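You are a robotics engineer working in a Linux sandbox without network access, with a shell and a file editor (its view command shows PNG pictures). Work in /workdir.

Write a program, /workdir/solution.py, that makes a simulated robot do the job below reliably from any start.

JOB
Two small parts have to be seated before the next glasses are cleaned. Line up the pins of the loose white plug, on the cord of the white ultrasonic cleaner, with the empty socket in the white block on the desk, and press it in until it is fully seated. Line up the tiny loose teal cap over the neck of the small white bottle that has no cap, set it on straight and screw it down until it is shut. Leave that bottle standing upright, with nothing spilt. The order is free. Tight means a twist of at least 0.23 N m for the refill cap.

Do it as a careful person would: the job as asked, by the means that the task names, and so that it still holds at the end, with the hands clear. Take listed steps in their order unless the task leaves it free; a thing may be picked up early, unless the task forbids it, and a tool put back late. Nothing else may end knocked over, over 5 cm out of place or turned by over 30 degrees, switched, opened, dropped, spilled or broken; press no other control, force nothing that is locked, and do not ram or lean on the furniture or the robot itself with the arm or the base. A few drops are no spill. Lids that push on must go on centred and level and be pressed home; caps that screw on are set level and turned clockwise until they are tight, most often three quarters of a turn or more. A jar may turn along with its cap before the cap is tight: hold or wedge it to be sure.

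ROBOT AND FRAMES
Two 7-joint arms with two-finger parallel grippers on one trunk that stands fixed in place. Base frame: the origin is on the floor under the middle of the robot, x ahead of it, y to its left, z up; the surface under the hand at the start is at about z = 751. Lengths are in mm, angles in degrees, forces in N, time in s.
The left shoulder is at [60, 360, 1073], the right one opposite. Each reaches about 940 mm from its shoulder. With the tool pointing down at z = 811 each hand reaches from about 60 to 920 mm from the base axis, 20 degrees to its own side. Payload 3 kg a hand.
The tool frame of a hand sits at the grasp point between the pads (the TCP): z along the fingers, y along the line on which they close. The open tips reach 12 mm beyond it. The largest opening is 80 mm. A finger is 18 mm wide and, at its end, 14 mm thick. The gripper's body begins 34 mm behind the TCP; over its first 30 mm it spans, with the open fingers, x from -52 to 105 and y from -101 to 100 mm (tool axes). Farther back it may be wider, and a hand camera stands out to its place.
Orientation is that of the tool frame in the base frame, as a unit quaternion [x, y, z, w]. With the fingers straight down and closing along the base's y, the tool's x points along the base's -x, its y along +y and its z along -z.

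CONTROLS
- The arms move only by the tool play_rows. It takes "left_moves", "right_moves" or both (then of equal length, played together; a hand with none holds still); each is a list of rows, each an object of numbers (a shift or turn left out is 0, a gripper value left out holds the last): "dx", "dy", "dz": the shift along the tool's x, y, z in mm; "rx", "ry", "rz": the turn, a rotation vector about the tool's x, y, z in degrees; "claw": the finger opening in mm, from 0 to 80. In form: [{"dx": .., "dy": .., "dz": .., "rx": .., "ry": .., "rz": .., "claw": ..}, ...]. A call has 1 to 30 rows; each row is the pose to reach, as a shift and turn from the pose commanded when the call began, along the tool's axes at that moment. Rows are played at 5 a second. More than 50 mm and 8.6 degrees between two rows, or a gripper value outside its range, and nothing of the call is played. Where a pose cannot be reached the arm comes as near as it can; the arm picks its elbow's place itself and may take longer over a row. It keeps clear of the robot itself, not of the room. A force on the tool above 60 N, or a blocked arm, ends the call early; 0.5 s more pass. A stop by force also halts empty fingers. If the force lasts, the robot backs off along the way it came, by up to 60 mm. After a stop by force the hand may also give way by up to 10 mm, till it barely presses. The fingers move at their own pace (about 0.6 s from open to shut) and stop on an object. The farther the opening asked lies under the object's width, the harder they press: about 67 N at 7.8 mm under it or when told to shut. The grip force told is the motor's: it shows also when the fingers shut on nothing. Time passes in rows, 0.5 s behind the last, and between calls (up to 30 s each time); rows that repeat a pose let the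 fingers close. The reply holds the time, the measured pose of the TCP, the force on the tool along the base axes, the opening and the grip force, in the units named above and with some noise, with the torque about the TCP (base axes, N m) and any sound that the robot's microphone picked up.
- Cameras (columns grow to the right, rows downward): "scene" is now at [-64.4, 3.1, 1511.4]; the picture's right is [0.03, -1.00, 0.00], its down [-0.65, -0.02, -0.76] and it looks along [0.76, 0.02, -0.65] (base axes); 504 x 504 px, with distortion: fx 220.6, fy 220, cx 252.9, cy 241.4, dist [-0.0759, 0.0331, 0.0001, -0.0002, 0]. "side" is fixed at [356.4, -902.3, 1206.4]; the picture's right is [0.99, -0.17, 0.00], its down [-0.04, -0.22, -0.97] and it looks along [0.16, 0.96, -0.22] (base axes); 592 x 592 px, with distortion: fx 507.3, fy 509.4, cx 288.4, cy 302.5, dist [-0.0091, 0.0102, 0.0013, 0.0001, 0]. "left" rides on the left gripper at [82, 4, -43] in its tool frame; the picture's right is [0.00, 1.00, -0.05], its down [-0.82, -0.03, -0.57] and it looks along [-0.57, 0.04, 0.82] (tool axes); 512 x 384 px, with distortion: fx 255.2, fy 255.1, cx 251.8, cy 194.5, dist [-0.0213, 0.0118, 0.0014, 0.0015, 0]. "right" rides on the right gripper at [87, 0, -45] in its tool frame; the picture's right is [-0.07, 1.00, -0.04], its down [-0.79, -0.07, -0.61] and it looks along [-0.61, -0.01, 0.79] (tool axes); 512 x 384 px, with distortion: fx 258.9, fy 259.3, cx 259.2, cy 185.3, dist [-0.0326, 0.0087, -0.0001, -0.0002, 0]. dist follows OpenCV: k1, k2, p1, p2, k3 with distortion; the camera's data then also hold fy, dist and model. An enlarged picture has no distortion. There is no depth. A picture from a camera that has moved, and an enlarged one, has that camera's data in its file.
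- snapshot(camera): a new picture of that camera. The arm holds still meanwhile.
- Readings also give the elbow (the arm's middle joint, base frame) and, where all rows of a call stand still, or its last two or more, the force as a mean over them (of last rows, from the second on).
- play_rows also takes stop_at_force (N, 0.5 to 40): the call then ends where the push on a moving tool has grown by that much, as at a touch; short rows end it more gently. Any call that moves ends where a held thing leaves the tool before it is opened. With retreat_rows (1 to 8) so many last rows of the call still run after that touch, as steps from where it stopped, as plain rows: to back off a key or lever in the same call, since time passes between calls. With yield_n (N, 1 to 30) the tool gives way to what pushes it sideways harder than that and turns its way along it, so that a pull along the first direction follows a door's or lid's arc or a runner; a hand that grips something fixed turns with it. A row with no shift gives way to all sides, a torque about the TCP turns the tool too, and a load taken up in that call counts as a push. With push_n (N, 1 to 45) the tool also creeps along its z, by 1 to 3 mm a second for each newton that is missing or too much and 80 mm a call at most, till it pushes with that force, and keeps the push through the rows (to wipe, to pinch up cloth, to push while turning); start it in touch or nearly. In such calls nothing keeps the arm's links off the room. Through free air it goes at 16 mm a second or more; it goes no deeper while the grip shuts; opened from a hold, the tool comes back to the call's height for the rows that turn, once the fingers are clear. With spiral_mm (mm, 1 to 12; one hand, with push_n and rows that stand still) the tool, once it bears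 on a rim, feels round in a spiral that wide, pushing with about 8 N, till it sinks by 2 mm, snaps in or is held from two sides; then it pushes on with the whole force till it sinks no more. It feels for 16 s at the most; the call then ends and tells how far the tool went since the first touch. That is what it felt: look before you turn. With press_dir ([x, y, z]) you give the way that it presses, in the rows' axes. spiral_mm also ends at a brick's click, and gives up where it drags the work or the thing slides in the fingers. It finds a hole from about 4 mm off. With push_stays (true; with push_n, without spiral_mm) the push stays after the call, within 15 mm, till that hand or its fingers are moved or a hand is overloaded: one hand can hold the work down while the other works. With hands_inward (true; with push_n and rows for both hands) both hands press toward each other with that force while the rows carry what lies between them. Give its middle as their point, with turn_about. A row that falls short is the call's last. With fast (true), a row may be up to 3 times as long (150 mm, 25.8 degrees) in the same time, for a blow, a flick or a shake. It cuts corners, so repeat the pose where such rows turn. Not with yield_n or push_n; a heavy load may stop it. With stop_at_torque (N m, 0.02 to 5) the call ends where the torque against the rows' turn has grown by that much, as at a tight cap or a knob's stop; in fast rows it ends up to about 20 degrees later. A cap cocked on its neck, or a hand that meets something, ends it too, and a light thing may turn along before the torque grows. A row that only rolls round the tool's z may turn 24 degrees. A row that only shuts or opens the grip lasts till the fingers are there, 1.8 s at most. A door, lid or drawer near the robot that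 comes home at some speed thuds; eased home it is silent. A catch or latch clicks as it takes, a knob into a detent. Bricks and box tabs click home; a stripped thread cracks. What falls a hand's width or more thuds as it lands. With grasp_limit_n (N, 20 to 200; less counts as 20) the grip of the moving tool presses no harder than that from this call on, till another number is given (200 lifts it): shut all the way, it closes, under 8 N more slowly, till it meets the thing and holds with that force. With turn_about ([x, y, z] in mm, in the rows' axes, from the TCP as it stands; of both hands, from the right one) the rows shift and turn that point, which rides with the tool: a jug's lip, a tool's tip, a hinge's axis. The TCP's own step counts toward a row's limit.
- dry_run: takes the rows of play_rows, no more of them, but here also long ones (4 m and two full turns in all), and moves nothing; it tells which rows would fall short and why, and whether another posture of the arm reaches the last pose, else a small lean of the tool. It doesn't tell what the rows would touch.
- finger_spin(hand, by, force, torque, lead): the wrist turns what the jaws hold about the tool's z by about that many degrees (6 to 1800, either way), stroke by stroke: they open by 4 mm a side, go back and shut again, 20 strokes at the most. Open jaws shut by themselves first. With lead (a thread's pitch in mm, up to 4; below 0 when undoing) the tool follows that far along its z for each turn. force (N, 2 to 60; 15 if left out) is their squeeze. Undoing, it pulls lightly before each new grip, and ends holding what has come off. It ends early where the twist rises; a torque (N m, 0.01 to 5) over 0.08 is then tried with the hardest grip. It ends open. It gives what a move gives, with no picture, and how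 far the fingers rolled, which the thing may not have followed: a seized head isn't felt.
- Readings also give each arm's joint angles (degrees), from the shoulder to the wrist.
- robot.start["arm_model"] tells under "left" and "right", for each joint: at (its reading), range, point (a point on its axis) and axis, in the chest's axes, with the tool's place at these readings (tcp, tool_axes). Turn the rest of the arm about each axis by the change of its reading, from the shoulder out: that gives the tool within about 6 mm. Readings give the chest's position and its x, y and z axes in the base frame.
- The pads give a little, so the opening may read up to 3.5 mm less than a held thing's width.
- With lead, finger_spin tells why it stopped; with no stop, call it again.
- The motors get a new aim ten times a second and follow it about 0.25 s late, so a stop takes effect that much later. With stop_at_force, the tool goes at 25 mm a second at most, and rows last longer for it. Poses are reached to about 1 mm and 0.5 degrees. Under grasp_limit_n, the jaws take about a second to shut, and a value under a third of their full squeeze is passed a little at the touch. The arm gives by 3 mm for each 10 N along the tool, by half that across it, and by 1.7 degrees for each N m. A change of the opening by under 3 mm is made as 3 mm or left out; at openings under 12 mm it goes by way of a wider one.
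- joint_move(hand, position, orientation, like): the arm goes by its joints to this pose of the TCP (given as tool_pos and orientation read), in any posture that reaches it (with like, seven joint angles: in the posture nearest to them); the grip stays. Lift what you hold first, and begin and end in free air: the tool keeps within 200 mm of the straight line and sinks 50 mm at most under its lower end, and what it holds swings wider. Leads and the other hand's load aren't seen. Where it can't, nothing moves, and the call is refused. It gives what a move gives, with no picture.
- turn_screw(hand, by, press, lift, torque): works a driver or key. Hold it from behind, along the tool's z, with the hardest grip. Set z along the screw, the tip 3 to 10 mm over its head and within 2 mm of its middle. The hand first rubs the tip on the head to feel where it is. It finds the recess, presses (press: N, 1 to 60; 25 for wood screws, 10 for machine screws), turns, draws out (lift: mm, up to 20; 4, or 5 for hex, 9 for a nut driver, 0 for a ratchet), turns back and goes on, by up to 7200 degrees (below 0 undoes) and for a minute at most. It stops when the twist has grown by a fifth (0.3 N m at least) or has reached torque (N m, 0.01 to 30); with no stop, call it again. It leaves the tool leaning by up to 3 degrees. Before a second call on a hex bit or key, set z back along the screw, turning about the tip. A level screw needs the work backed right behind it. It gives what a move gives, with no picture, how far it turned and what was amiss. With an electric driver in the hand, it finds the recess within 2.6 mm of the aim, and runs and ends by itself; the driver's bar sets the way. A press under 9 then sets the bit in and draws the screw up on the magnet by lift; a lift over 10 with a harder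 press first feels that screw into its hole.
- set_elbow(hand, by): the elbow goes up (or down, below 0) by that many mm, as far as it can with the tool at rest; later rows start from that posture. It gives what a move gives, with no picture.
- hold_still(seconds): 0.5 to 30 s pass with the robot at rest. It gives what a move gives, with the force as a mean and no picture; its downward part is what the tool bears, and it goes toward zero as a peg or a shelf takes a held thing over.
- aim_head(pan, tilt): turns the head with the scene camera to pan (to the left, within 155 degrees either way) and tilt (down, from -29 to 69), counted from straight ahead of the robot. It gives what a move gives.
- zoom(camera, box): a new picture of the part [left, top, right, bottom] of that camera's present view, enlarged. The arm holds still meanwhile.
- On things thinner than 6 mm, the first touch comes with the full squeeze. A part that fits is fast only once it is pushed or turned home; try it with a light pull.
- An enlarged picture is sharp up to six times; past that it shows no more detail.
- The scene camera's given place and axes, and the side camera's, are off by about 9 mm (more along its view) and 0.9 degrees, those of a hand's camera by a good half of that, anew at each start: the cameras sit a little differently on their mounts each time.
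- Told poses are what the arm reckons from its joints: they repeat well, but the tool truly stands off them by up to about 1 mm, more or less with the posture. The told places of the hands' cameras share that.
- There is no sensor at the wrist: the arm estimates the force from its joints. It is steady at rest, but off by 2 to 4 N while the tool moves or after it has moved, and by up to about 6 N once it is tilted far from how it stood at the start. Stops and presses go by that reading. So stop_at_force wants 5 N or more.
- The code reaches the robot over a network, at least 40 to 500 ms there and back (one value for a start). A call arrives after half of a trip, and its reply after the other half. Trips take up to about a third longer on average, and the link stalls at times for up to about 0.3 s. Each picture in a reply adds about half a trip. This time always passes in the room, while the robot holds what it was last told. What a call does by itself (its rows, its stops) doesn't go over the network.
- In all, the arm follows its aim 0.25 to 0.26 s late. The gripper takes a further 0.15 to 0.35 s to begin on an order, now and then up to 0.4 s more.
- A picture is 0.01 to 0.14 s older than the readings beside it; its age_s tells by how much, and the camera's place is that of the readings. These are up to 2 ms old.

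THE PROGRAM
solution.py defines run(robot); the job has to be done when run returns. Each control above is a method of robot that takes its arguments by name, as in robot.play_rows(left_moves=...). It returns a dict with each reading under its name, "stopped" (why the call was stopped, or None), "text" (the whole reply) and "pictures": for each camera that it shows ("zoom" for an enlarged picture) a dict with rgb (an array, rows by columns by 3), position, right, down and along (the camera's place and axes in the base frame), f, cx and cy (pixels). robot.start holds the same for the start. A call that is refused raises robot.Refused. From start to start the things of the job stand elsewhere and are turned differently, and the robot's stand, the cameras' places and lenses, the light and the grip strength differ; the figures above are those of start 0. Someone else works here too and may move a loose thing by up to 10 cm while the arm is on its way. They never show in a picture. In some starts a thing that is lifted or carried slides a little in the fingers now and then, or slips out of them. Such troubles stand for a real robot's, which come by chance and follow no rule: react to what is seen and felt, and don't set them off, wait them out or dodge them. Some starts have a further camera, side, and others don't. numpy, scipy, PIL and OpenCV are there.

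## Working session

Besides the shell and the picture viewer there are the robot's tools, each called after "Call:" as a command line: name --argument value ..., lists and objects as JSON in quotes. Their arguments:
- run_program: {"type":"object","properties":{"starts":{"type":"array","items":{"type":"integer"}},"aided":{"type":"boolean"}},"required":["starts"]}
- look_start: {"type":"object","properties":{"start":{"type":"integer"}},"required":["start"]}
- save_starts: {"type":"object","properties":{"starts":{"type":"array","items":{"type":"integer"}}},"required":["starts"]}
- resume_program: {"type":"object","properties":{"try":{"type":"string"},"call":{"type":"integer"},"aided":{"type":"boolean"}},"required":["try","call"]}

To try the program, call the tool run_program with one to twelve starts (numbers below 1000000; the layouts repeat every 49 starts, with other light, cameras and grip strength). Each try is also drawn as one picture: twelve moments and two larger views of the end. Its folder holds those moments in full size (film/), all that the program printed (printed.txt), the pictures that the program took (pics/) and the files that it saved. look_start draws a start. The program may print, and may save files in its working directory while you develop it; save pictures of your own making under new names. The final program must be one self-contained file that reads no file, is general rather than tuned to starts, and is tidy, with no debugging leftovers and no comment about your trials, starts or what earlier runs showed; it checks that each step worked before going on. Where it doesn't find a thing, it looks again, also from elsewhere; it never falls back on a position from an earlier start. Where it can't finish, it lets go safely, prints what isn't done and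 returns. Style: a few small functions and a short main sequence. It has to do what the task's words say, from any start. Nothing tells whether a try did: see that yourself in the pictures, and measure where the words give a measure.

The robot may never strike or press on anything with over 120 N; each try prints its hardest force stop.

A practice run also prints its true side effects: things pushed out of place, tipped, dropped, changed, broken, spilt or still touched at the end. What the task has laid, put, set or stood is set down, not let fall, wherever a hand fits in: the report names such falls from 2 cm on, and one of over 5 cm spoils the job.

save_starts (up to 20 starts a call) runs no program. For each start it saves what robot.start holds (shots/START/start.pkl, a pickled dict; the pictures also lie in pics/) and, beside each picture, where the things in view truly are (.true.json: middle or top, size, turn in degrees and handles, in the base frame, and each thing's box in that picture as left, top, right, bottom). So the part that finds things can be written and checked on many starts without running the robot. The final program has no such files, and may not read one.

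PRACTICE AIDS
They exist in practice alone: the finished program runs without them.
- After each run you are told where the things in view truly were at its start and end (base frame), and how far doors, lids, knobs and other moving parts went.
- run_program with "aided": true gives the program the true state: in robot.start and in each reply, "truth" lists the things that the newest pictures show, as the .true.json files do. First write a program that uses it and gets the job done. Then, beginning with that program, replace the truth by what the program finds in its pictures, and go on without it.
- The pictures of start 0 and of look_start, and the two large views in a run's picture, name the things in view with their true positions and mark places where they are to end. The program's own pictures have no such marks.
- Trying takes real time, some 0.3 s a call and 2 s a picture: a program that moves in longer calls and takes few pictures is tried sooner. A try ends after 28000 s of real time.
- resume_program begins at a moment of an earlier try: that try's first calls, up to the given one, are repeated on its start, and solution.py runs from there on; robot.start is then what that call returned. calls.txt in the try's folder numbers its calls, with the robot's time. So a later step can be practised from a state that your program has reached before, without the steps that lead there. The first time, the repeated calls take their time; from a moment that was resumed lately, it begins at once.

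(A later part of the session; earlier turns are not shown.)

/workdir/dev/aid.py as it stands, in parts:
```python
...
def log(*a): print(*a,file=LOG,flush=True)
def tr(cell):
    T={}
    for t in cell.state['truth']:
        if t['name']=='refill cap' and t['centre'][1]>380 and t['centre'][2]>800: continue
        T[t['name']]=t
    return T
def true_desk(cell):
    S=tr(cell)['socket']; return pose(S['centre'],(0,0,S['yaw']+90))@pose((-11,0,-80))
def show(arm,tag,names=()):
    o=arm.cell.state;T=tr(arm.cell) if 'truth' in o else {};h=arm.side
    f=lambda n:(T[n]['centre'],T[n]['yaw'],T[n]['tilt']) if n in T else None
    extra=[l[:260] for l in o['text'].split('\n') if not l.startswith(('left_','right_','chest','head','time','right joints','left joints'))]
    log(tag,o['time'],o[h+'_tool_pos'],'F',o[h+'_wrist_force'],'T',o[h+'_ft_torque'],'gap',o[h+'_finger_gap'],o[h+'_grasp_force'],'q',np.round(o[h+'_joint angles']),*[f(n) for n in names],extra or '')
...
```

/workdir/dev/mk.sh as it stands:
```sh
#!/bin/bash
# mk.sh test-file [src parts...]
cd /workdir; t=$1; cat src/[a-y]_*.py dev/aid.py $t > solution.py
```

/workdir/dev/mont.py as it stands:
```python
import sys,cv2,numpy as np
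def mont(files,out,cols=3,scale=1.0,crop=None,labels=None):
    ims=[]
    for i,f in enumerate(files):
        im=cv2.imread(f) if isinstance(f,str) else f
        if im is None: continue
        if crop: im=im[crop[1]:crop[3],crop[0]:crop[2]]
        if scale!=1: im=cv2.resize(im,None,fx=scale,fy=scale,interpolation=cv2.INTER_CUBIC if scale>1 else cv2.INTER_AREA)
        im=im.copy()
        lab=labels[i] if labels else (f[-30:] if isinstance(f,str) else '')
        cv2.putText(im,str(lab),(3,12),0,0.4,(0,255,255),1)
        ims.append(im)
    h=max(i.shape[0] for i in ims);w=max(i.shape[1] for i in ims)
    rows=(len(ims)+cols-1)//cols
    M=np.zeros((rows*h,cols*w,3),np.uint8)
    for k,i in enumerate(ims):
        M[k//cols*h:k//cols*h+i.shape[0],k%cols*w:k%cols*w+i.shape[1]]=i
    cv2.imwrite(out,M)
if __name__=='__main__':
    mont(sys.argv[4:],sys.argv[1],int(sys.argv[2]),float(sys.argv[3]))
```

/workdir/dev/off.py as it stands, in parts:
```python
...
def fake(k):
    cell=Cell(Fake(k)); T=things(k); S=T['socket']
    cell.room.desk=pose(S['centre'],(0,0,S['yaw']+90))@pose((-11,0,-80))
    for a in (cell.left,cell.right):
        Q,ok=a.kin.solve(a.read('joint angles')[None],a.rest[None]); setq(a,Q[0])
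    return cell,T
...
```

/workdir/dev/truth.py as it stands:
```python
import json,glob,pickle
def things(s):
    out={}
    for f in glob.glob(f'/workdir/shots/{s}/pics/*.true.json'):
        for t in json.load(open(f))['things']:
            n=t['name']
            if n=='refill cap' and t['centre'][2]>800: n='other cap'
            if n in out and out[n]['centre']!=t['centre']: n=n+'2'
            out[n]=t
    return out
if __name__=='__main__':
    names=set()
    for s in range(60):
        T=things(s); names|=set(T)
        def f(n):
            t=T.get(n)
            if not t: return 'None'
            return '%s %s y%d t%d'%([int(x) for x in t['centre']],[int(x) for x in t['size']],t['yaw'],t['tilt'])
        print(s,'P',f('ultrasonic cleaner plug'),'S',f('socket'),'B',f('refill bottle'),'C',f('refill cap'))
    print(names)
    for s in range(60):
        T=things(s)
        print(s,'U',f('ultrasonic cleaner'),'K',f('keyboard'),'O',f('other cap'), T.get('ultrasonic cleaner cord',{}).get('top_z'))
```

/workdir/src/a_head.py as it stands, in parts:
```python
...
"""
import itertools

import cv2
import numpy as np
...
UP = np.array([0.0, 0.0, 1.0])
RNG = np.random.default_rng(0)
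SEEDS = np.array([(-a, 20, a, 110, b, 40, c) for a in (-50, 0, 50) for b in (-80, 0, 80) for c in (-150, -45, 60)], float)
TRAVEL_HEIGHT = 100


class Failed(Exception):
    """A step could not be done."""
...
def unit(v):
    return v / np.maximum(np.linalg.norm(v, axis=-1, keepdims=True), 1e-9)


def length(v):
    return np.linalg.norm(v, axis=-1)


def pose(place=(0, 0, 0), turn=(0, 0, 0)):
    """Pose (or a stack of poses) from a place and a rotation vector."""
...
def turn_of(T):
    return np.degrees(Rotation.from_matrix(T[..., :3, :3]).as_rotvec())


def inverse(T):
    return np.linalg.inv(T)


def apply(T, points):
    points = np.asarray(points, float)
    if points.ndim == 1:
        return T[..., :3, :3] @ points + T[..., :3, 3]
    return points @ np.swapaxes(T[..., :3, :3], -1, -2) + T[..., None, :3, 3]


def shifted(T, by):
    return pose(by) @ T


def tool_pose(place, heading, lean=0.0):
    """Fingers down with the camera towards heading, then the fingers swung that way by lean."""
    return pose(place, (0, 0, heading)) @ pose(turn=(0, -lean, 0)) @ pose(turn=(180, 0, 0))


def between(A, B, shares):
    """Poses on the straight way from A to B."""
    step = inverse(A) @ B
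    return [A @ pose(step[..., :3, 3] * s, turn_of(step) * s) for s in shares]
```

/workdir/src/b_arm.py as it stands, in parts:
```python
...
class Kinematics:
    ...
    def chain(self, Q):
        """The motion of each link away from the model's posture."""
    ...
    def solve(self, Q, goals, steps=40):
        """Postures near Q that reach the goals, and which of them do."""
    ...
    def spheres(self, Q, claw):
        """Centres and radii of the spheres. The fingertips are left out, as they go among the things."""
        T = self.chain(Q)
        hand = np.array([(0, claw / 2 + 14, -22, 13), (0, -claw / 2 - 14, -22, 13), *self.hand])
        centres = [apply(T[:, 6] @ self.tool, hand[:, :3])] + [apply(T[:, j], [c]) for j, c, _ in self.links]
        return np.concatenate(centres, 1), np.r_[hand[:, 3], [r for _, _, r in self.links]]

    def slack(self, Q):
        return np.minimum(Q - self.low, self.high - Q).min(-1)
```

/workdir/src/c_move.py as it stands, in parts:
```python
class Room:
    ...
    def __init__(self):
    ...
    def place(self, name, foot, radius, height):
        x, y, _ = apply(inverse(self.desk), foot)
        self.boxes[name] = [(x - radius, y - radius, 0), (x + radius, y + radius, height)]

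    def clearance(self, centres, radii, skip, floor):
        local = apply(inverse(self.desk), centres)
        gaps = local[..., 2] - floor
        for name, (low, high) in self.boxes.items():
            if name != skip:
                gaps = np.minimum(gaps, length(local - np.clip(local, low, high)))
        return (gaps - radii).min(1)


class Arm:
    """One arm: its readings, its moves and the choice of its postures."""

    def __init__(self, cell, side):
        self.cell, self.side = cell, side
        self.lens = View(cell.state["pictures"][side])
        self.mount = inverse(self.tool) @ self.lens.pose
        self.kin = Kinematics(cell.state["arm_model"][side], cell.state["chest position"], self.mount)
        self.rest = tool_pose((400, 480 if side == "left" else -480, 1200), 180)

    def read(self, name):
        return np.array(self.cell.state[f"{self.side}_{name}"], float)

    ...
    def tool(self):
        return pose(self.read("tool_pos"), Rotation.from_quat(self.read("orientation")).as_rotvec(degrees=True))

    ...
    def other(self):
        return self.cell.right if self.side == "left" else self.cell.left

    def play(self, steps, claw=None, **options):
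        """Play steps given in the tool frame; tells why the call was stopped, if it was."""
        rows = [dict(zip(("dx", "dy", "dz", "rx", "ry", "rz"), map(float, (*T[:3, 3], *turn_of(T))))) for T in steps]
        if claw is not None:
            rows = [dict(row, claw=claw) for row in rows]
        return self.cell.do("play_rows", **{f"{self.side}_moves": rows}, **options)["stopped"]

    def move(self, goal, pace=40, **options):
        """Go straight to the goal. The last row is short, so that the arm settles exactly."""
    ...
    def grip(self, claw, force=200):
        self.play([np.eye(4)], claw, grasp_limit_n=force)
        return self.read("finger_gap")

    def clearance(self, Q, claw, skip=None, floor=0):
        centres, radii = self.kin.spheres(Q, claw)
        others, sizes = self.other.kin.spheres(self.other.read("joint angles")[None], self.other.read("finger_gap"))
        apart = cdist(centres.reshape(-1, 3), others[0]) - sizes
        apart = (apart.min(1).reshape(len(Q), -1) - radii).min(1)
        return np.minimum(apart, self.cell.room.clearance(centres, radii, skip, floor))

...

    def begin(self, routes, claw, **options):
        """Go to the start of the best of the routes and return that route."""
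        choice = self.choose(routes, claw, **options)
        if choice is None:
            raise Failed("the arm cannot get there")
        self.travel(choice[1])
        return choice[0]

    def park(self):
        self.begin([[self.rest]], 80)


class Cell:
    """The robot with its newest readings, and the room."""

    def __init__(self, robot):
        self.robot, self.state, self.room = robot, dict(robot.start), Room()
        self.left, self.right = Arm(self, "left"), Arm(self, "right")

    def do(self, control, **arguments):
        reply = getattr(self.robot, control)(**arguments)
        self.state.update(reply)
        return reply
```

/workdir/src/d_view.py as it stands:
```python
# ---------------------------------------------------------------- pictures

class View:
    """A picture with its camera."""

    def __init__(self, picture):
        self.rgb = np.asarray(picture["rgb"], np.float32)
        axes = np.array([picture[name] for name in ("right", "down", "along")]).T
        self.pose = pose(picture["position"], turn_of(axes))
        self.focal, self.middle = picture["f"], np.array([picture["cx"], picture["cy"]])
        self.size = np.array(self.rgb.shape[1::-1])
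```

```bash
cd /workdir && python3 - <<'E'
p='/workdir/src/c_move.py'; s=open(p).read()
a=s.index("    def clearance(self, centres, radii, skip, floor):"); b=s.index("class Arm:")
s=s[:a]+'''    def clearance(self, centres, radii, skip):
        """For each set of spheres, the least gap to the boxes and the least height over the desk."""
        local = apply(inverse(self.desk), centres).astype(np.float32).T.copy()
        gaps = np.inf
        for name, box in self.boxes.items():
            if name not in skip:
                gaps = np.minimum(gaps, sum((v - v.clip(low, high)) ** 2 for v, low, high in zip(local, *box)))
        return (np.sqrt(gaps).T - radii).min(1), (local[2].T - radii).min(1)


'''+s[b:]
a=s.index("    def clearance(self, Q, claw, skip=None, floor=0):"); b=s.index("    def begin(")
s=s[:a]+'''    def clearance(self, Q, claw, skip=(), beside=None):
        """For each posture, the least gap to the room and the other arm, and the least height over the desk."""
        centres, radii = self.kin.spheres(Q, claw)
        gap, height = self.cell.room.clearance(centres, radii, skip)
        beside = self.other.read("joint angles") if beside is None else beside
        others, sizes = self.other.kin.spheres(beside[None], 60)
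        apart = (cdist(centres.reshape(-1, 3), others[0]) - sizes).min(1).reshape(len(Q), -1)
        return np.minimum(gap, (apart - radii).min(1)), height

    def choose(self, routes, claw, merit=0.0, margin=25, **room):
        """Of several routes (lists of poses) the best clear one, or None."""
        routes = np.array(routes)
        now = self.read("joint angles")
        index = np.repeat(np.arange(len(routes)), len(SEEDS) + 1)
        Q = np.tile([now, *SEEDS], (len(routes), 1))
        worth, first = np.full(len(Q), np.inf), None
        legs = [between(routes[:, k - 1], routes[:, k], (0.25, 0.5, 0.75, 1)) for k in range(1, routes.shape[1])]
        for goals in itertools.chain([routes[:, 0]], *legs):
            Q, keep = self.kin.solve(Q, goals[index], 20 if first is None else 5)
            first = Q if first is None else first
            gap = np.minimum(*self.clearance(Q, claw, **room))
            worth = np.minimum(worth, 2 * np.minimum(gap / margin, 1) + np.minimum(self.kin.slack(Q) / 20, 1))
            keep &= gap > 0
            if not keep.any():
                return None
            Q, index, worth, first = Q[keep], index[keep], worth[keep], first[keep]
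        worth += np.broadcast_to(merit, len(routes))[index] - length(first[:, :5:2]) / 400 - length(first - now) / 600
        best = worth.argmax()
        return Plan(worth[best], self, routes[index[best]], first[best])

    def way_to(self, goal):
        """A short chain of postures from here to the goal that keeps clear of things and high over the desk."""
        claw = self.read("finger_gap")
        way = np.linspace(self.read("joint angles"), goal, 4)
        for spread in (0, 30, 30, 20, 20, 15, 15, 10, 10, 5, 5):
            ways = np.tile(way, (40 if spread else 1, 1, 1))
            ways[1:, 1:3] += spread * RNG.normal(size=ways[1:, 1:3].shape) * RNG.random((len(ways) - 1, 2, 1))
            ways[1:, 1:3] = ways[1:, 1:3].clip(self.kin.low + 8, self.kin.high - 8)
            Q = np.linspace(ways[:, :-1], ways[:, 1:], 10, axis=2)
            gap, height = np.reshape(self.clearance(Q.reshape(-1, 7), claw), (2, -1, 3, 10))
            risk = (np.maximum(0, 1 - gap / 45) ** 3 * 30 + np.maximum(0, 1 - height / 150) ** 2 * 30).mean(2)
            best = (length(np.diff(ways, axis=1)) * (1 + risk)).sum(1).argmin()
            way, least = ways[best], np.minimum(gap, height)[best]
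            if risk[best].max() < 0.1:
                break
        if least.min() < min(0, least[0, 0] - 2):
            raise Failed("the arm has no clear way")
        return way if spread else way[::3]

    def travel(self, goal):
        """Go to a posture by the joints, in stages short enough to keep to the planned way."""
        way = self.way_to(goal)
        for a, b in zip(way, way[1:]):
            for Q in np.linspace(a, b, int(abs(b - a)[:6].max() / 45) + 2)[1:]:
                T = self.kin.chain(Q[None])[0, 6] @ self.kin.tool
                self.cell.do("joint_move", hand=self.side, position=T[:3, 3].tolist(), like=Q.tolist(),
                             orientation=Rotation.from_matrix(T[:3, :3]).as_quat().tolist())

'''+s[b:]
a=s.index("    def begin("); b=s.index("class Cell:")
s=s[:a]+'''    def park(self):
        begin([self.choose([[self.rest]], 80)])

    def view(self, target, reach):
        """An enlarged picture of what lies within reach of the target."""
        return self.cell.zoom(self.side, self.tool @ self.mount, target, reach)

    def view_from(self, eye, target, reach, rolls=range(-180, 180, 30)):
        """Bring the camera to the eye point, or further back on that line, and take a view."""
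        along = unit(target - eye)
        right = unit(np.cross(UP, along))
        turn = turn_of(np.array([right, np.cross(along, right), along]).T)
        options = np.array(list(itertools.product((0, 60, 140, 240), rolls)))
        routes = [[pose(eye, turn) @ pose((0, 0, -back), (0, 0, roll)) @ inverse(self.mount)] for back, roll in options]
        begin([self.choose(routes, 80, -options[:, 0] / 150, margin=50)])
        return self.view(target, reach)


def begin(plans):
    """Bring an arm to the start of the best of the plans."""
    plan = max(filter(None, plans), key=lambda plan: plan.worth, default=None)
    if plan is None:
        raise Failed("no arm can get there")
    plan.arm.travel(plan.posture)
    return plan


'''+s[b:]
s=s.replace('''        self.lens = View(cell.state["pictures"][side])
        self.mount = inverse(self.tool) @ self.lens.pose
''','''        self.mount = inverse(self.tool) @ cell.lenses[side].pose
''')
s=s.replace('''        self.left, self.right = Arm''','''        self.lenses = {name: View(picture) for name, picture in robot.start["pictures"].items()}
        self.corrections = {name: np.eye(4) for name in self.lenses}
        self.left, self.right = Arm''')
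s=s.rstrip()+'''

    def zoom(self, camera, place, target, reach):
        lens = self.lenses[camera]
        x, y, depth = apply(inverse(place @ self.corrections[camera]), target)
        half = lens.size * min(0.5, reach * lens.focal / depth / lens.size[1])
        middle = np.clip(lens.middle + lens.focal * np.array([x, y]) / depth, half, lens.size - half)
        box = [int(v) for v in (*(middle - half), *(middle + half))]
        return View(self.robot.zoom(camera=camera, box=box)["pictures"]["zoom"], self.corrections[camera])


'''
open(p,'w').write(s)
p='/workdir/src/d_view.py'; s=open(p).read()
s=s.replace("def __init__(self, picture):","def __init__(self, picture, correction=np.eye(4)):").replace("turn_of(axes))\n","turn_of(axes)) @ correction\n")
open(p,'w').write(s)
p='/workdir/src/a_head.py'; s=open(p).read()
s=s.replace("import itertools\n","import itertools\nfrom collections import namedtuple\n").replace("TRAVEL_HEIGHT = 100\n",'\nPlan = namedtuple("Plan", "worth arm route posture")\n')
s=s.replace("SEEDS = np.array([(-a, 20, a, 110, b, 40, c) for a in (-50, 0, 50) for b in (-80, 0, 80) for c in (-150, -45, 60)], float)","SEEDS = np.array([(-a, 20, a, 110, b, 40, c) for a in (-40, 0, 40) for b in (-90, 0, 90) for c in (-130, 40)], float)")
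open(p,'w').write(s)
E
cat > /tmp/t.py <<'E'
exec(open('dev/off.py').read())
for k in range(49):
    cell,T=fake(k); desk=cell.room.desk; B=np.array(T['refill bottle']['centre'])-[0,0,52]
    t=time.time(); out=[]
    for a in (cell.left,cell.right):
        for h in range(-150,151,30):
            R=[]
            for pitch,hh in ((6,62),(12,57),(20,50)):
                g=tool_pose(B+[0,0,hh],h,90-pitch)@pose((0,0,-3)); R.append([g@pose((10,0,-70)),g])
            p=a.choose(R,70,margin=15)
            if not p: continue
            R=[]
            for lean in (45,55,65):
                for az in (240,205,170):
                    g=[tool_pose(B+[0,0,105],h+az-d,lean) for d in (0,50)]; R.append([g[0]@pose((0,0,-50)),*g])
            q=a.other.choose(R,40,margin=20,beside=a.kin.solve(p.posture[None],p.route[-1])[0][0])
            if q: out.append((round(p.worth+q.worth,1),a.side[0],h))
    print(k,B[:2],'%.1fs'%(time.time()-t),*['%.1f%s%d'%o for o in sorted(out)[::-1][:6]],'cord',T.get('ultrasonic cleaner cord',{}).get('top_z',desk[2,3])-desk[2,3])
E
python3 /tmp/t.py
```

```text
0 [306. 183.] 1.1s 5.1r0 5.1r-30 4.5l120 4.3r30 4.3l30 4.1l0 cord 99.0
1 [355. 170.] 1.0s 5.3r0 5.1r30 4.3r-30 4.0r120 4.0r90 4.0l120 cord 0.0
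2 [455. 114.] 1.0s 4.6r-30 4.2r90 3.5r60 3.5r30 3.5r0 3.5l90 cord 0.0
3 [ 513. -113.] 1.5s 5.2l-90 4.8l30 4.7l60 4.6l0 4.5l-60 4.4r90 cord 53.0
4 [488. 121.] 1.3s 5.2r0 5.2r-60 4.9r90 4.8r-30 4.8l-60 4.7r30 cord 0.0
5 [446. -19.] 1.7s 5.3r-30 5.2r0 5.2r-60 4.9r90 4.7r60 4.7l-60 cord 0.0
6 [325. 201.] 1.2s 5.2r0 5.2r-30 5.0r30 4.5l120 4.2l-60 4.1l0 cord 23.0
7 [444.  82.] 1.3s 5.0r-60 4.8r0 4.7r90 4.6r-30 4.6l-60 4.5r120 cord 0.0
8 [575.  62.] 1.1s 4.9r90 4.4r120 4.4l-60 4.3r0 4.2r60 3.8r-30 cord 0.0
9 [457. 129.] 1.5s 5.3r-30 5.3r-60 5.2r0 5.1l150 4.9r30 4.8r90 cord 0.0
10 [457.  94.] 0.9s 4.5r-30 4.1r90 3.7r0 3.6r60 3.5l30 3.4r30 cord 0.0
11 [432.  53.] 1.4s 4.7r90 4.6r60 4.6r-30 4.5r150 4.5r-60 4.4r0 cord 24.0
12 [440.  88.] 1.6s 5.3r-30 5.3r-60 5.2r0 5.1l150 4.8r30 4.8l-60 cord 0.0
13 [535. 182.] 0.9s 4.4r60 4.4r0 4.4r-30 4.3r90 4.2l-30 4.1r30 cord 75.0
14 [546. 194.] 0.9s 4.3r-30 4.1r90 4.0l-30 3.9r30 3.7r0 3.6r60 cord 0.0
15 [444. 164.] 1.5s 5.3r-30 5.2r0 5.0r30 4.8l-60 4.7l150 4.6r90 cord 0.0
16 [ 430. -117.] 1.4s 5.1l-90 4.6r60 4.4r150 4.4r90 4.3r120 4.3l30 cord 49.0
17 [505.  48.] 1.4s 5.2r0 5.2l-90 5.0l-60 4.9r90 4.7r60 4.7r-30 cord 81.0
18 [342. 104.] 1.6s 5.3r0 5.3r-30 5.3r-60 5.1r30 4.7l0 4.6r150 cord 0.0
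19 [401. 144.] 1.1s 5.2r0 5.1r30 5.0r-30 4.6l0 4.4r90 3.9r60 cord 16.0
20 [485.   1.] 1.5s 5.2r0 5.2r-30 5.2l-90 4.9r90 4.9l-60 4.7r60 cord 86.0
21 [588. 201.] 0.7s 3.8r60 3.7r-30 3.4r30 3.3r0 3.0l-30 cord 0.0
22 [328. 119.] 1.4s 5.3r0 5.3r-30 5.3r-60 5.1r30 5.0l150 4.6l0 cord 72.0
23 [497. 328.] 0.8s 4.5r0 3.9r30 3.7r90 2.1r120 cord 0.0
24 [ 568. -142.] 1.2s 5.0r60 4.9r90 4.6l-90 4.5r120 4.3l-60 4.1r30 cord 0.0
25 [540.  94.] 1.4s 5.2l-90 5.1l-60 4.6r60 4.4r90 4.1r-30 4.1r-60 cord 0.0
26 [481.  60.] 1.5s 5.2r0 5.2r-30 5.1l-60 4.9r90 4.7r60 4.7r-60 cord 0.0
27 [475. 198.] 0.8s 4.0r-30 3.8r30 3.8r0 3.7l-30 2.9r60 2.9l0 cord 88.0
28 [417. -42.] 1.7s 5.2l0 5.1l-90 4.9r-30 4.8r0 4.7r60 4.7l30 cord 0.0
29 [427. 160.] 1.1s 4.6r-30 4.5r0 4.5l120 4.4r90 4.4r30 4.4l-60 cord 0.0
30 [438.  90.] 1.5s 5.3r-30 5.2r0 5.2r-60 5.2l150 4.8r30 4.8l-60 cord 0.0
31 [ 424. -127.] 1.6s 5.1l30 5.1l0 4.9l-30 4.9l-90 4.7r60 4.7r0 cord 0.0
32 [553.  68.] 1.1s 5.0r90 5.0r0 5.0r-30 4.7r60 4.7l-60 4.6r-60 cord 120.0
33 [387. 273.] 0.8s 5.3r0 4.8r30 4.4r90 4.4r-30 4.1r120 cord 118.0
34 [385. 151.] 1.1s 5.3r0 5.3r-30 5.1r30 4.5l120 4.5l0 4.4r90 cord 0.0
35 [435. 224.] 0.6s cord 55.0
36 [580. 120.] 0.9s 4.8r0 4.6r60 4.5r-30 4.0l-30 3.9r30 3.7r90 cord 49.0
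37 [426. 176.] 0.9s 4.5r-30 4.4l90 4.3r90 4.3r0 4.2r30 4.0l0 cord 80.0
38 [387. 156.] 1.3s 5.2r-60 5.1r0 4.9r30 4.9r-30 4.5l0 4.5l-60 cord 23.0
39 [471. 142.] 1.4s 5.0l-60 4.9r0 4.9r-30 4.8l150 4.6r30 4.5l120 cord 0.0
40 [555. 117.] 1.1s 5.2r0 5.1r-30 5.0r90 4.6r60 4.5l-60 4.4r120 cord 0.0
41 [417. 281.] 0.9s 5.3r0 5.2r-30 4.6r30 4.4r90 3.2r120 cord 0.0
42 [540. 263.] 0.7s 4.1r0 4.0r30 3.7r90 3.3r60 cord 38.0
43 [349. -60.] 1.8s 5.3l30 5.2l0 5.1r-30 5.1l-30 5.0r0 4.7l-90 cord 66.0
44 [436. 122.] 1.3s 4.5l120 4.4r-30 4.4r-60 4.3r0 4.2r120 4.2r90 cord 100.0
45 [404. 141.] 0.9s 4.7l0 4.4r0 4.2r90 4.2r30 4.2r-30 4.2l30 cord 0.0
46 [561. 285.] 0.6s 2.9r60 cord 22.0
47 [328.   5.] 1.9s 5.3r-30 5.2r0 5.2r-60 4.7l150 4.7l30 4.7l0 cord 76.0
48 [603. 181.] 0.8s 4.5r90 4.4r-30 3.9r60 3.4l-30 2.8r30 cord 0.0
```

```bash
cd /workdir && cat > dev/t_cap.py <<'E'
def run(robot):
    cell=Cell(robot); T=tr(cell); desk=cell.room.desk=true_desk(cell); a=cell.right
    N=['refill cap','refill bottle']
    for arm in (cell.left,cell.right): arm.move(arm.rest)
    cell.do('aim_head',pan=0,tilt=45); cell.do('snapshot',camera='scene'); T=tr(cell)
    B=np.array(T['refill bottle']['centre'])-[0,0,52]; C=np.array(T['refill cap']['centre'])+[0,0,8]
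    M=B+[0,0,104]
    tp=lambda p,h=180,l=0:tool_pose(p,h,l)
    p=begin([a.choose([[tp(C+[0,0,150],h),tp(C,h),tp(M+[0,0,60],h),tp(M,h)] for h in range(0,360,30)],50)])
    h=np.degrees(np.arctan2(p.route[0][1,0],p.route[0][0,0])); ex=p.route[0][:3,0]
    a.grip(50); a.move(p.route[1],20); a.grip(0); show(a,'grip',N)
    a.move(p.route[0]); a.move(p.route[2]); show(a,'over',N)
    def at(x,z,th,pace,**k):
        a.move(tp(M+ex*x+UP*z,h,-th)@pose((0,0,-15.5)),pace,**k); show(a,'at %s %s %s'%(x,z,th),N)
    at(2,8,12,15); at(2,0,12,2,stop_at_force=5); at(-2,0,12,1); at(-2,-1,6,.5,stop_at_force=5); at(-1,-2,0,.5,stop_at_force=5); at(0,-14,0,1,stop_at_force=5)
    if a.tool[2,3]>M[2]+12.5: return
    z=a.tool[2,3]
    for k in range(3):
        a.grip(40); 
        back=a.read('joint angles')[6]+195
        P=M.copy(); P[2]=z-1-2*k
        hh=np.degrees(np.arctan2(a.tool[1,0],a.tool[0,0]))
        a.move(tp(P+UP*4,hh))
        a.play([pose(turn=(0,0,-t)) for t in np.linspace(0,back,int(back/20)+2)[1:]]) if back<175 else [a.play([pose(turn=(0,0,-t)) for t in np.linspace(0,back/2,int(back/40)+2)[1:]]) for _ in range(2)]
        hh=np.degrees(np.arctan2(a.tool[1,0],a.tool[0,0])); a.move(tp(P,hh))
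        a.grip(0); show(a,'regrip',N)
        for j in range(3):
            a.play([np.eye(4)]*(5 if j==0 else 0)+[pose(turn=(0,0,t)) for t in np.linspace(0,100,9)[1:]],push_n=20); show(a,'turn',N)
        a.play([pose((0,0,-6))]); show(a,'unload',N)
    a.grip(40); a.move(shifted(a.tool,(0,0,100))); show(a,'up',N); a.park()
    B=np.array(tr(cell)['refill bottle']['centre'])-[0,0,52]
    out=[]
    for a in (cell.left,cell.right):
        for h in range(-150,151,30):
            R=[]
            for pitch,hh in ((6,62),(12,57),(20,50)):
                g=tool_pose(B+[0,0,hh],h,90-pitch)@pose((0,0,-3)); R.append([g@pose((10,0,-70)),g])
            p=a.choose(R,70,margin=15)
            if not p: continue
            R=[]
            for lean in (45,55,65):
                for az in (240,205,170):
                    g=[tool_pose(B+[0,0,105],h+az-d,lean) for d in (0,50)]; R.append([g[0]@pose((0,0,-50)),*g])
            q=a.other.choose(R,40,margin=20,beside=a.kin.solve(p.posture[None],p.route[-1])[0][0])
            if q: out.append((p.worth+q.worth,p,q))
    _,p,q=max(out,key=lambda o:o[0]); H,a=p.arm,q.arm; log(H.side,p.posture,q.posture,p.route[1],q.route[1])
    cell.room.place('bottle',B,22,107)
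    H.grip(70); begin([p]); H.move(p.route[1],15); show(H,'H at',N); H.grip(0,35); show(H,'H grip',N); cell.do('snapshot',camera=H.side)
    begin([q]); a.move(q.route[1],15); show(a,'at',N); cell.do('snapshot',camera='side'); cell.do('snapshot',camera=H.side)
    for k in range(3):
        cell.do('hold_still',seconds=.5); show(a,'free',N)
        a.grip(0); show(a,'grip',N)
        for g in between(q.route[1],q.route[2],np.linspace(0,1,9)[1:]):
            a.move(g); show(a,'t %s'%H.read('ft_torque'),N)
        a.grip(40); show(a,'open %s'%H.read('ft_torque'),N); a.move(q.route[1])
    a.move(q.route[0]); H.grip(70); H.move(p.route[0],15); show(H,'end',N)
E
dev/mk.sh dev/t_cap.py
```

```text
(no output)
```

Call:
run_program --starts '[17]' --aided true

```text
start 17: the program crashed; ended at 6 s after 4 calls; force stops 0; side effects: none; picture: runs/015_start17/film.png
truly, at the start (base frame, mm): ultrasonic cleaner plug middle [700.0, 9.0, 763.0], turned 101.0 degrees; socket middle [919.0, -172.0, 820.0], turned -91.0 degrees; refill bottle middle [505.0, 48.0, 792.0], turned 152.0 degrees; refill cap middle [536.0, -66.0, 748.0], turned -110.0 degrees; cleaner start button middle [676.0, 166.0, 824.0], slid to -0.0 (shut 0.0, open 2.0); cleaner lid middle [738.0, 226.0, 834.0], turned to -0.0 degrees (shut 0.0, open 98.0); ultrasonic cleaner cord middle [760.0, -5.0, 772.0]
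truly, at the end (base frame, mm): ultrasonic cleaner plug middle [700.0, 9.0, 763.0], turned 101.0 degrees; socket middle [919.0, -172.0, 820.0], turned -91.0 degrees; refill bottle middle [505.0, 48.0, 792.0], turned 152.0 degrees; measuring jug middle [502.0, 658.0, 813.0], turned -38.0 degrees; refill cap middle [666.0, 534.0, 841.0], turned -137.0 degrees
truly, parts that move: cleaner start button slides from 0 (shut) to 2 (open) mm: -0 at the start, -0 to -0 on the way, -0 at the end; cleaner lid turns from 0 (shut) to 98 (open) degrees: -0 at the start, -0 to -0 on the way, -0 at the end
Traceback (most recent call last):
  File "solution.py", line 352, in run
    B=np.array(T['refill bottle']['centre'])-[0,0,52]; C=np.array(T['refill cap']['centre'])+[0,0,8]
                                                                  ~^^^^^^^^^^^^^^
KeyError: 'refill cap'
```

```bash
cd /workdir && d=$(ls -d runs/*|tail -1); sed -E 's/ q \[[^]]*\]//; s/\.0([],) ])/\1/g' $d/log.txt | cut -c1-260; python3 dev/mont.py /tmp/a.png 3 1 $(ls $d/pics/*.png | tail -n 3)
```

```text
(no output)
```

View /tmp/a.png

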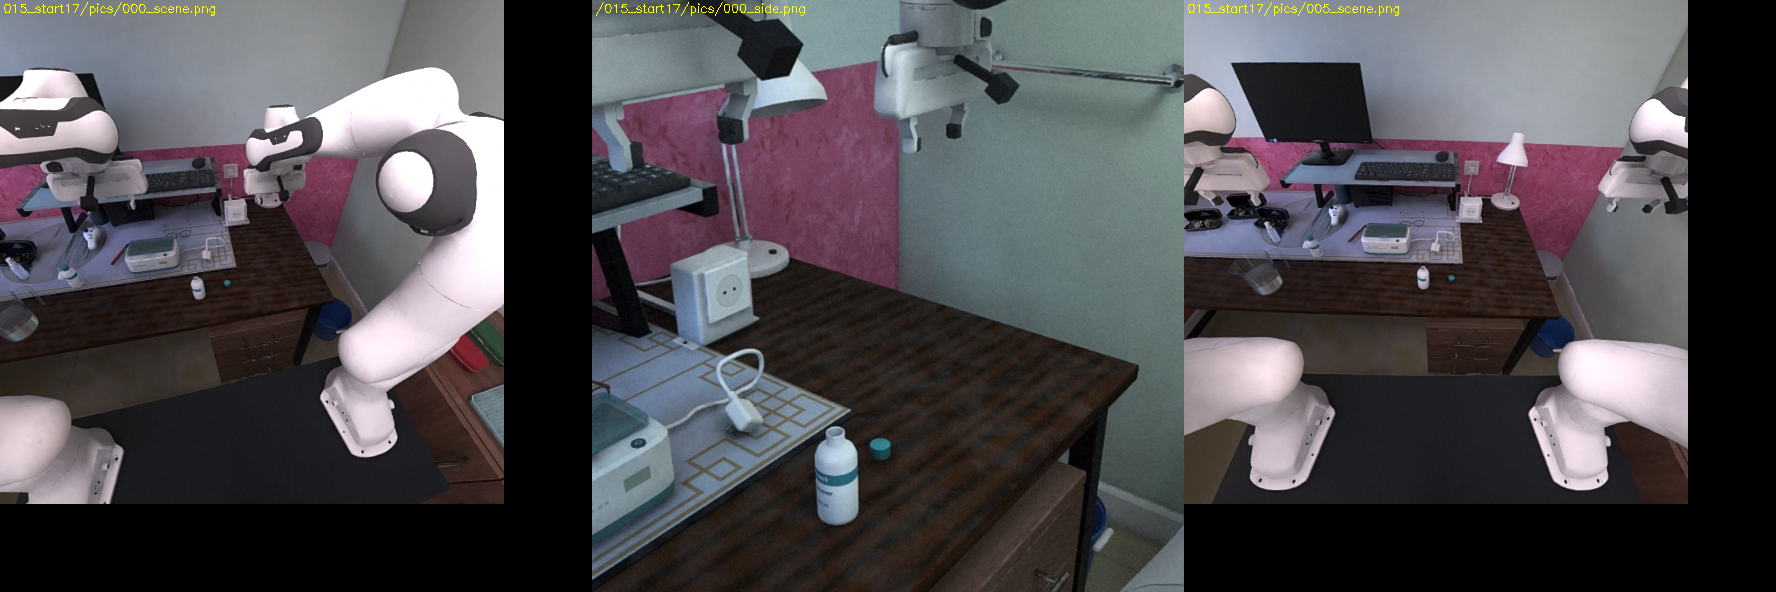

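```bash
cd /workdir && sed -i "s/; cell.do('snapshot',camera='scene'); T=tr(cell)//" dev/t_cap.py && sed -i "s/; cell.do('snapshot',camera=H.side)//; s/; cell.do('snapshot',camera='side')//; s/^    a.move(q.route\[0\]); H.grip/    cell.do('snapshot',camera=H.side); cell.do('snapshot',camera=a.side); cell.do('snapshot',camera='side'); a.move(q.route[0]); H.grip/" dev/t_cap.py && dev/mk.sh dev/t_cap.py; python3 - <<'E'
exec(open('dev/off.py').read())
import json
cell,T=fake(17)
def ray(f,u):
    c=json.load(open(f)); K=np.array([[c['f'],0,c['cx']],[0,c['fy'],c['cy']],[0,0,1]])
    x=cv2.undistortPoints(np.array([[u]],float),K,np.array(c['dist']))[0,0]
    return np.array(c['position']),np.array(c['right'])*x[0]+np.array(c['down'])*x[1]+c['along']
for u in ((1598-1184,320),(1568-1184,280)):
    o,d=ray('runs/015_start17/pics/005_scene.json',u); print(apply(inverse(cell.room.desk),o-d*o[2]/d[2]))
for u in ((990-592,43),(1160-592,75),(897-592,66)):
    o,d=ray('runs/015_start17/pics/000_side.json',u); I=inverse(cell.room.desk); o=apply(I,o); d=I[:3,:3]@d
    print([o+d*(y-o[1])/d[1] for y in (-600,-700)])
E
```

```text
[-156.51 -941.08 -740.  ]
[ 199.69 -852.2  -740.  ]
[array([ -75.44, -600.  ,  404.97]), array([ -14.82, -700.  ,  392.68])]
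[array([-399.43, -600.  ,  376.24]), array([-363.48, -700.  ,  361.76])]
[array([ 140.76, -600.  ,  346.43]), array([ 217.84, -700.  ,  329.68])]
```

Call:
run_program --starts '[17]' --aided true

```text
start 17: the program ran to its end; ended at 158 s after 105 calls; force stops 0; side effects: none; picture: runs/016_start17/film.png
truly, at the start (base frame, mm): ultrasonic cleaner plug middle [700.0, 9.0, 763.0], turned 101.0 degrees; socket middle [919.0, -172.0, 820.0], turned -91.0 degrees; refill bottle middle [505.0, 48.0, 792.0], turned 152.0 degrees; refill cap middle [536.0, -66.0, 748.0], turned -110.0 degrees; cleaner start button middle [676.0, 166.0, 824.0], slid to -0.0 (shut 0.0, open 2.0); cleaner lid middle [738.0, 226.0, 834.0], turned to -0.0 degrees (shut 0.0, open 98.0); ultrasonic cleaner cord middle [760.0, -5.0, 772.0]
truly, at the end (base frame, mm): ultrasonic cleaner plug middle [700.0, 9.0, 763.0], turned 101.0 degrees; socket middle [919.0, -172.0, 820.0], turned -91.0 degrees; refill bottle middle [503.0, 52.0, 792.0], turned 129.0 degrees; refill cap middle [503.0, 52.0, 840.0], turned 46.0 degrees; cleaner start button middle [676.0, 166.0, 824.0], slid to -0.0 (shut 0.0, open 2.0); ultrasonic cleaner cord middle [760.0, -5.0, 772.0]; cleaner lid middle [738.0, 226.0, 834.0], turned to -0.0 degrees (shut 0.0, open 98.0); ultrasonic cleaner middle [727.0, 226.0, 783.0], turned -91.0 degrees; reading glasses middle [876.0, 125.0, 762.0], turned -83.0 degrees; keyboard middle [916.0, 139.0, 1030.0], turned -90.0 degrees; lens brush middle [812.0, 389.0, 748.0], turned -23.0 degrees; top pedestal drawer middle [600.0, -173.0, 495.0], slid to 0.0 (shut 0.0, open 455.0); reading glasses left temple middle [964.0, 76.0, 762.0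], turned to 0.0 degrees (shut 84.0, open 0.0)
truly, parts that move: cleaner start button slides from 0 (shut) to 2 (open) mm: -0 at the start, -0 to -0 on the way, -0 at the end; cleaner lid turns from 0 (shut) to 98 (open) degrees: -0 at the start, -0 to -0 on the way, -0 at the end; top pedestal drawer slides from 0 (shut) to 455 (open) mm: 0 at the start, 0 to 0 on the way, 0 at the end; middle pedestal drawer slides from 0 (shut) to 455 (open) mm: 0 at the start, 0 to 0 on the way, 0 at the end; reading glasses left temple turns from 84 (shut) to 0 (open) degrees: 0 at the start, 0 to 0 on the way, 0 at the end; reading glasses right temple turns from 88 (shut) to 0 (open) degrees: 0 at the start, 0 to 0 on the way, 0 at the end
```

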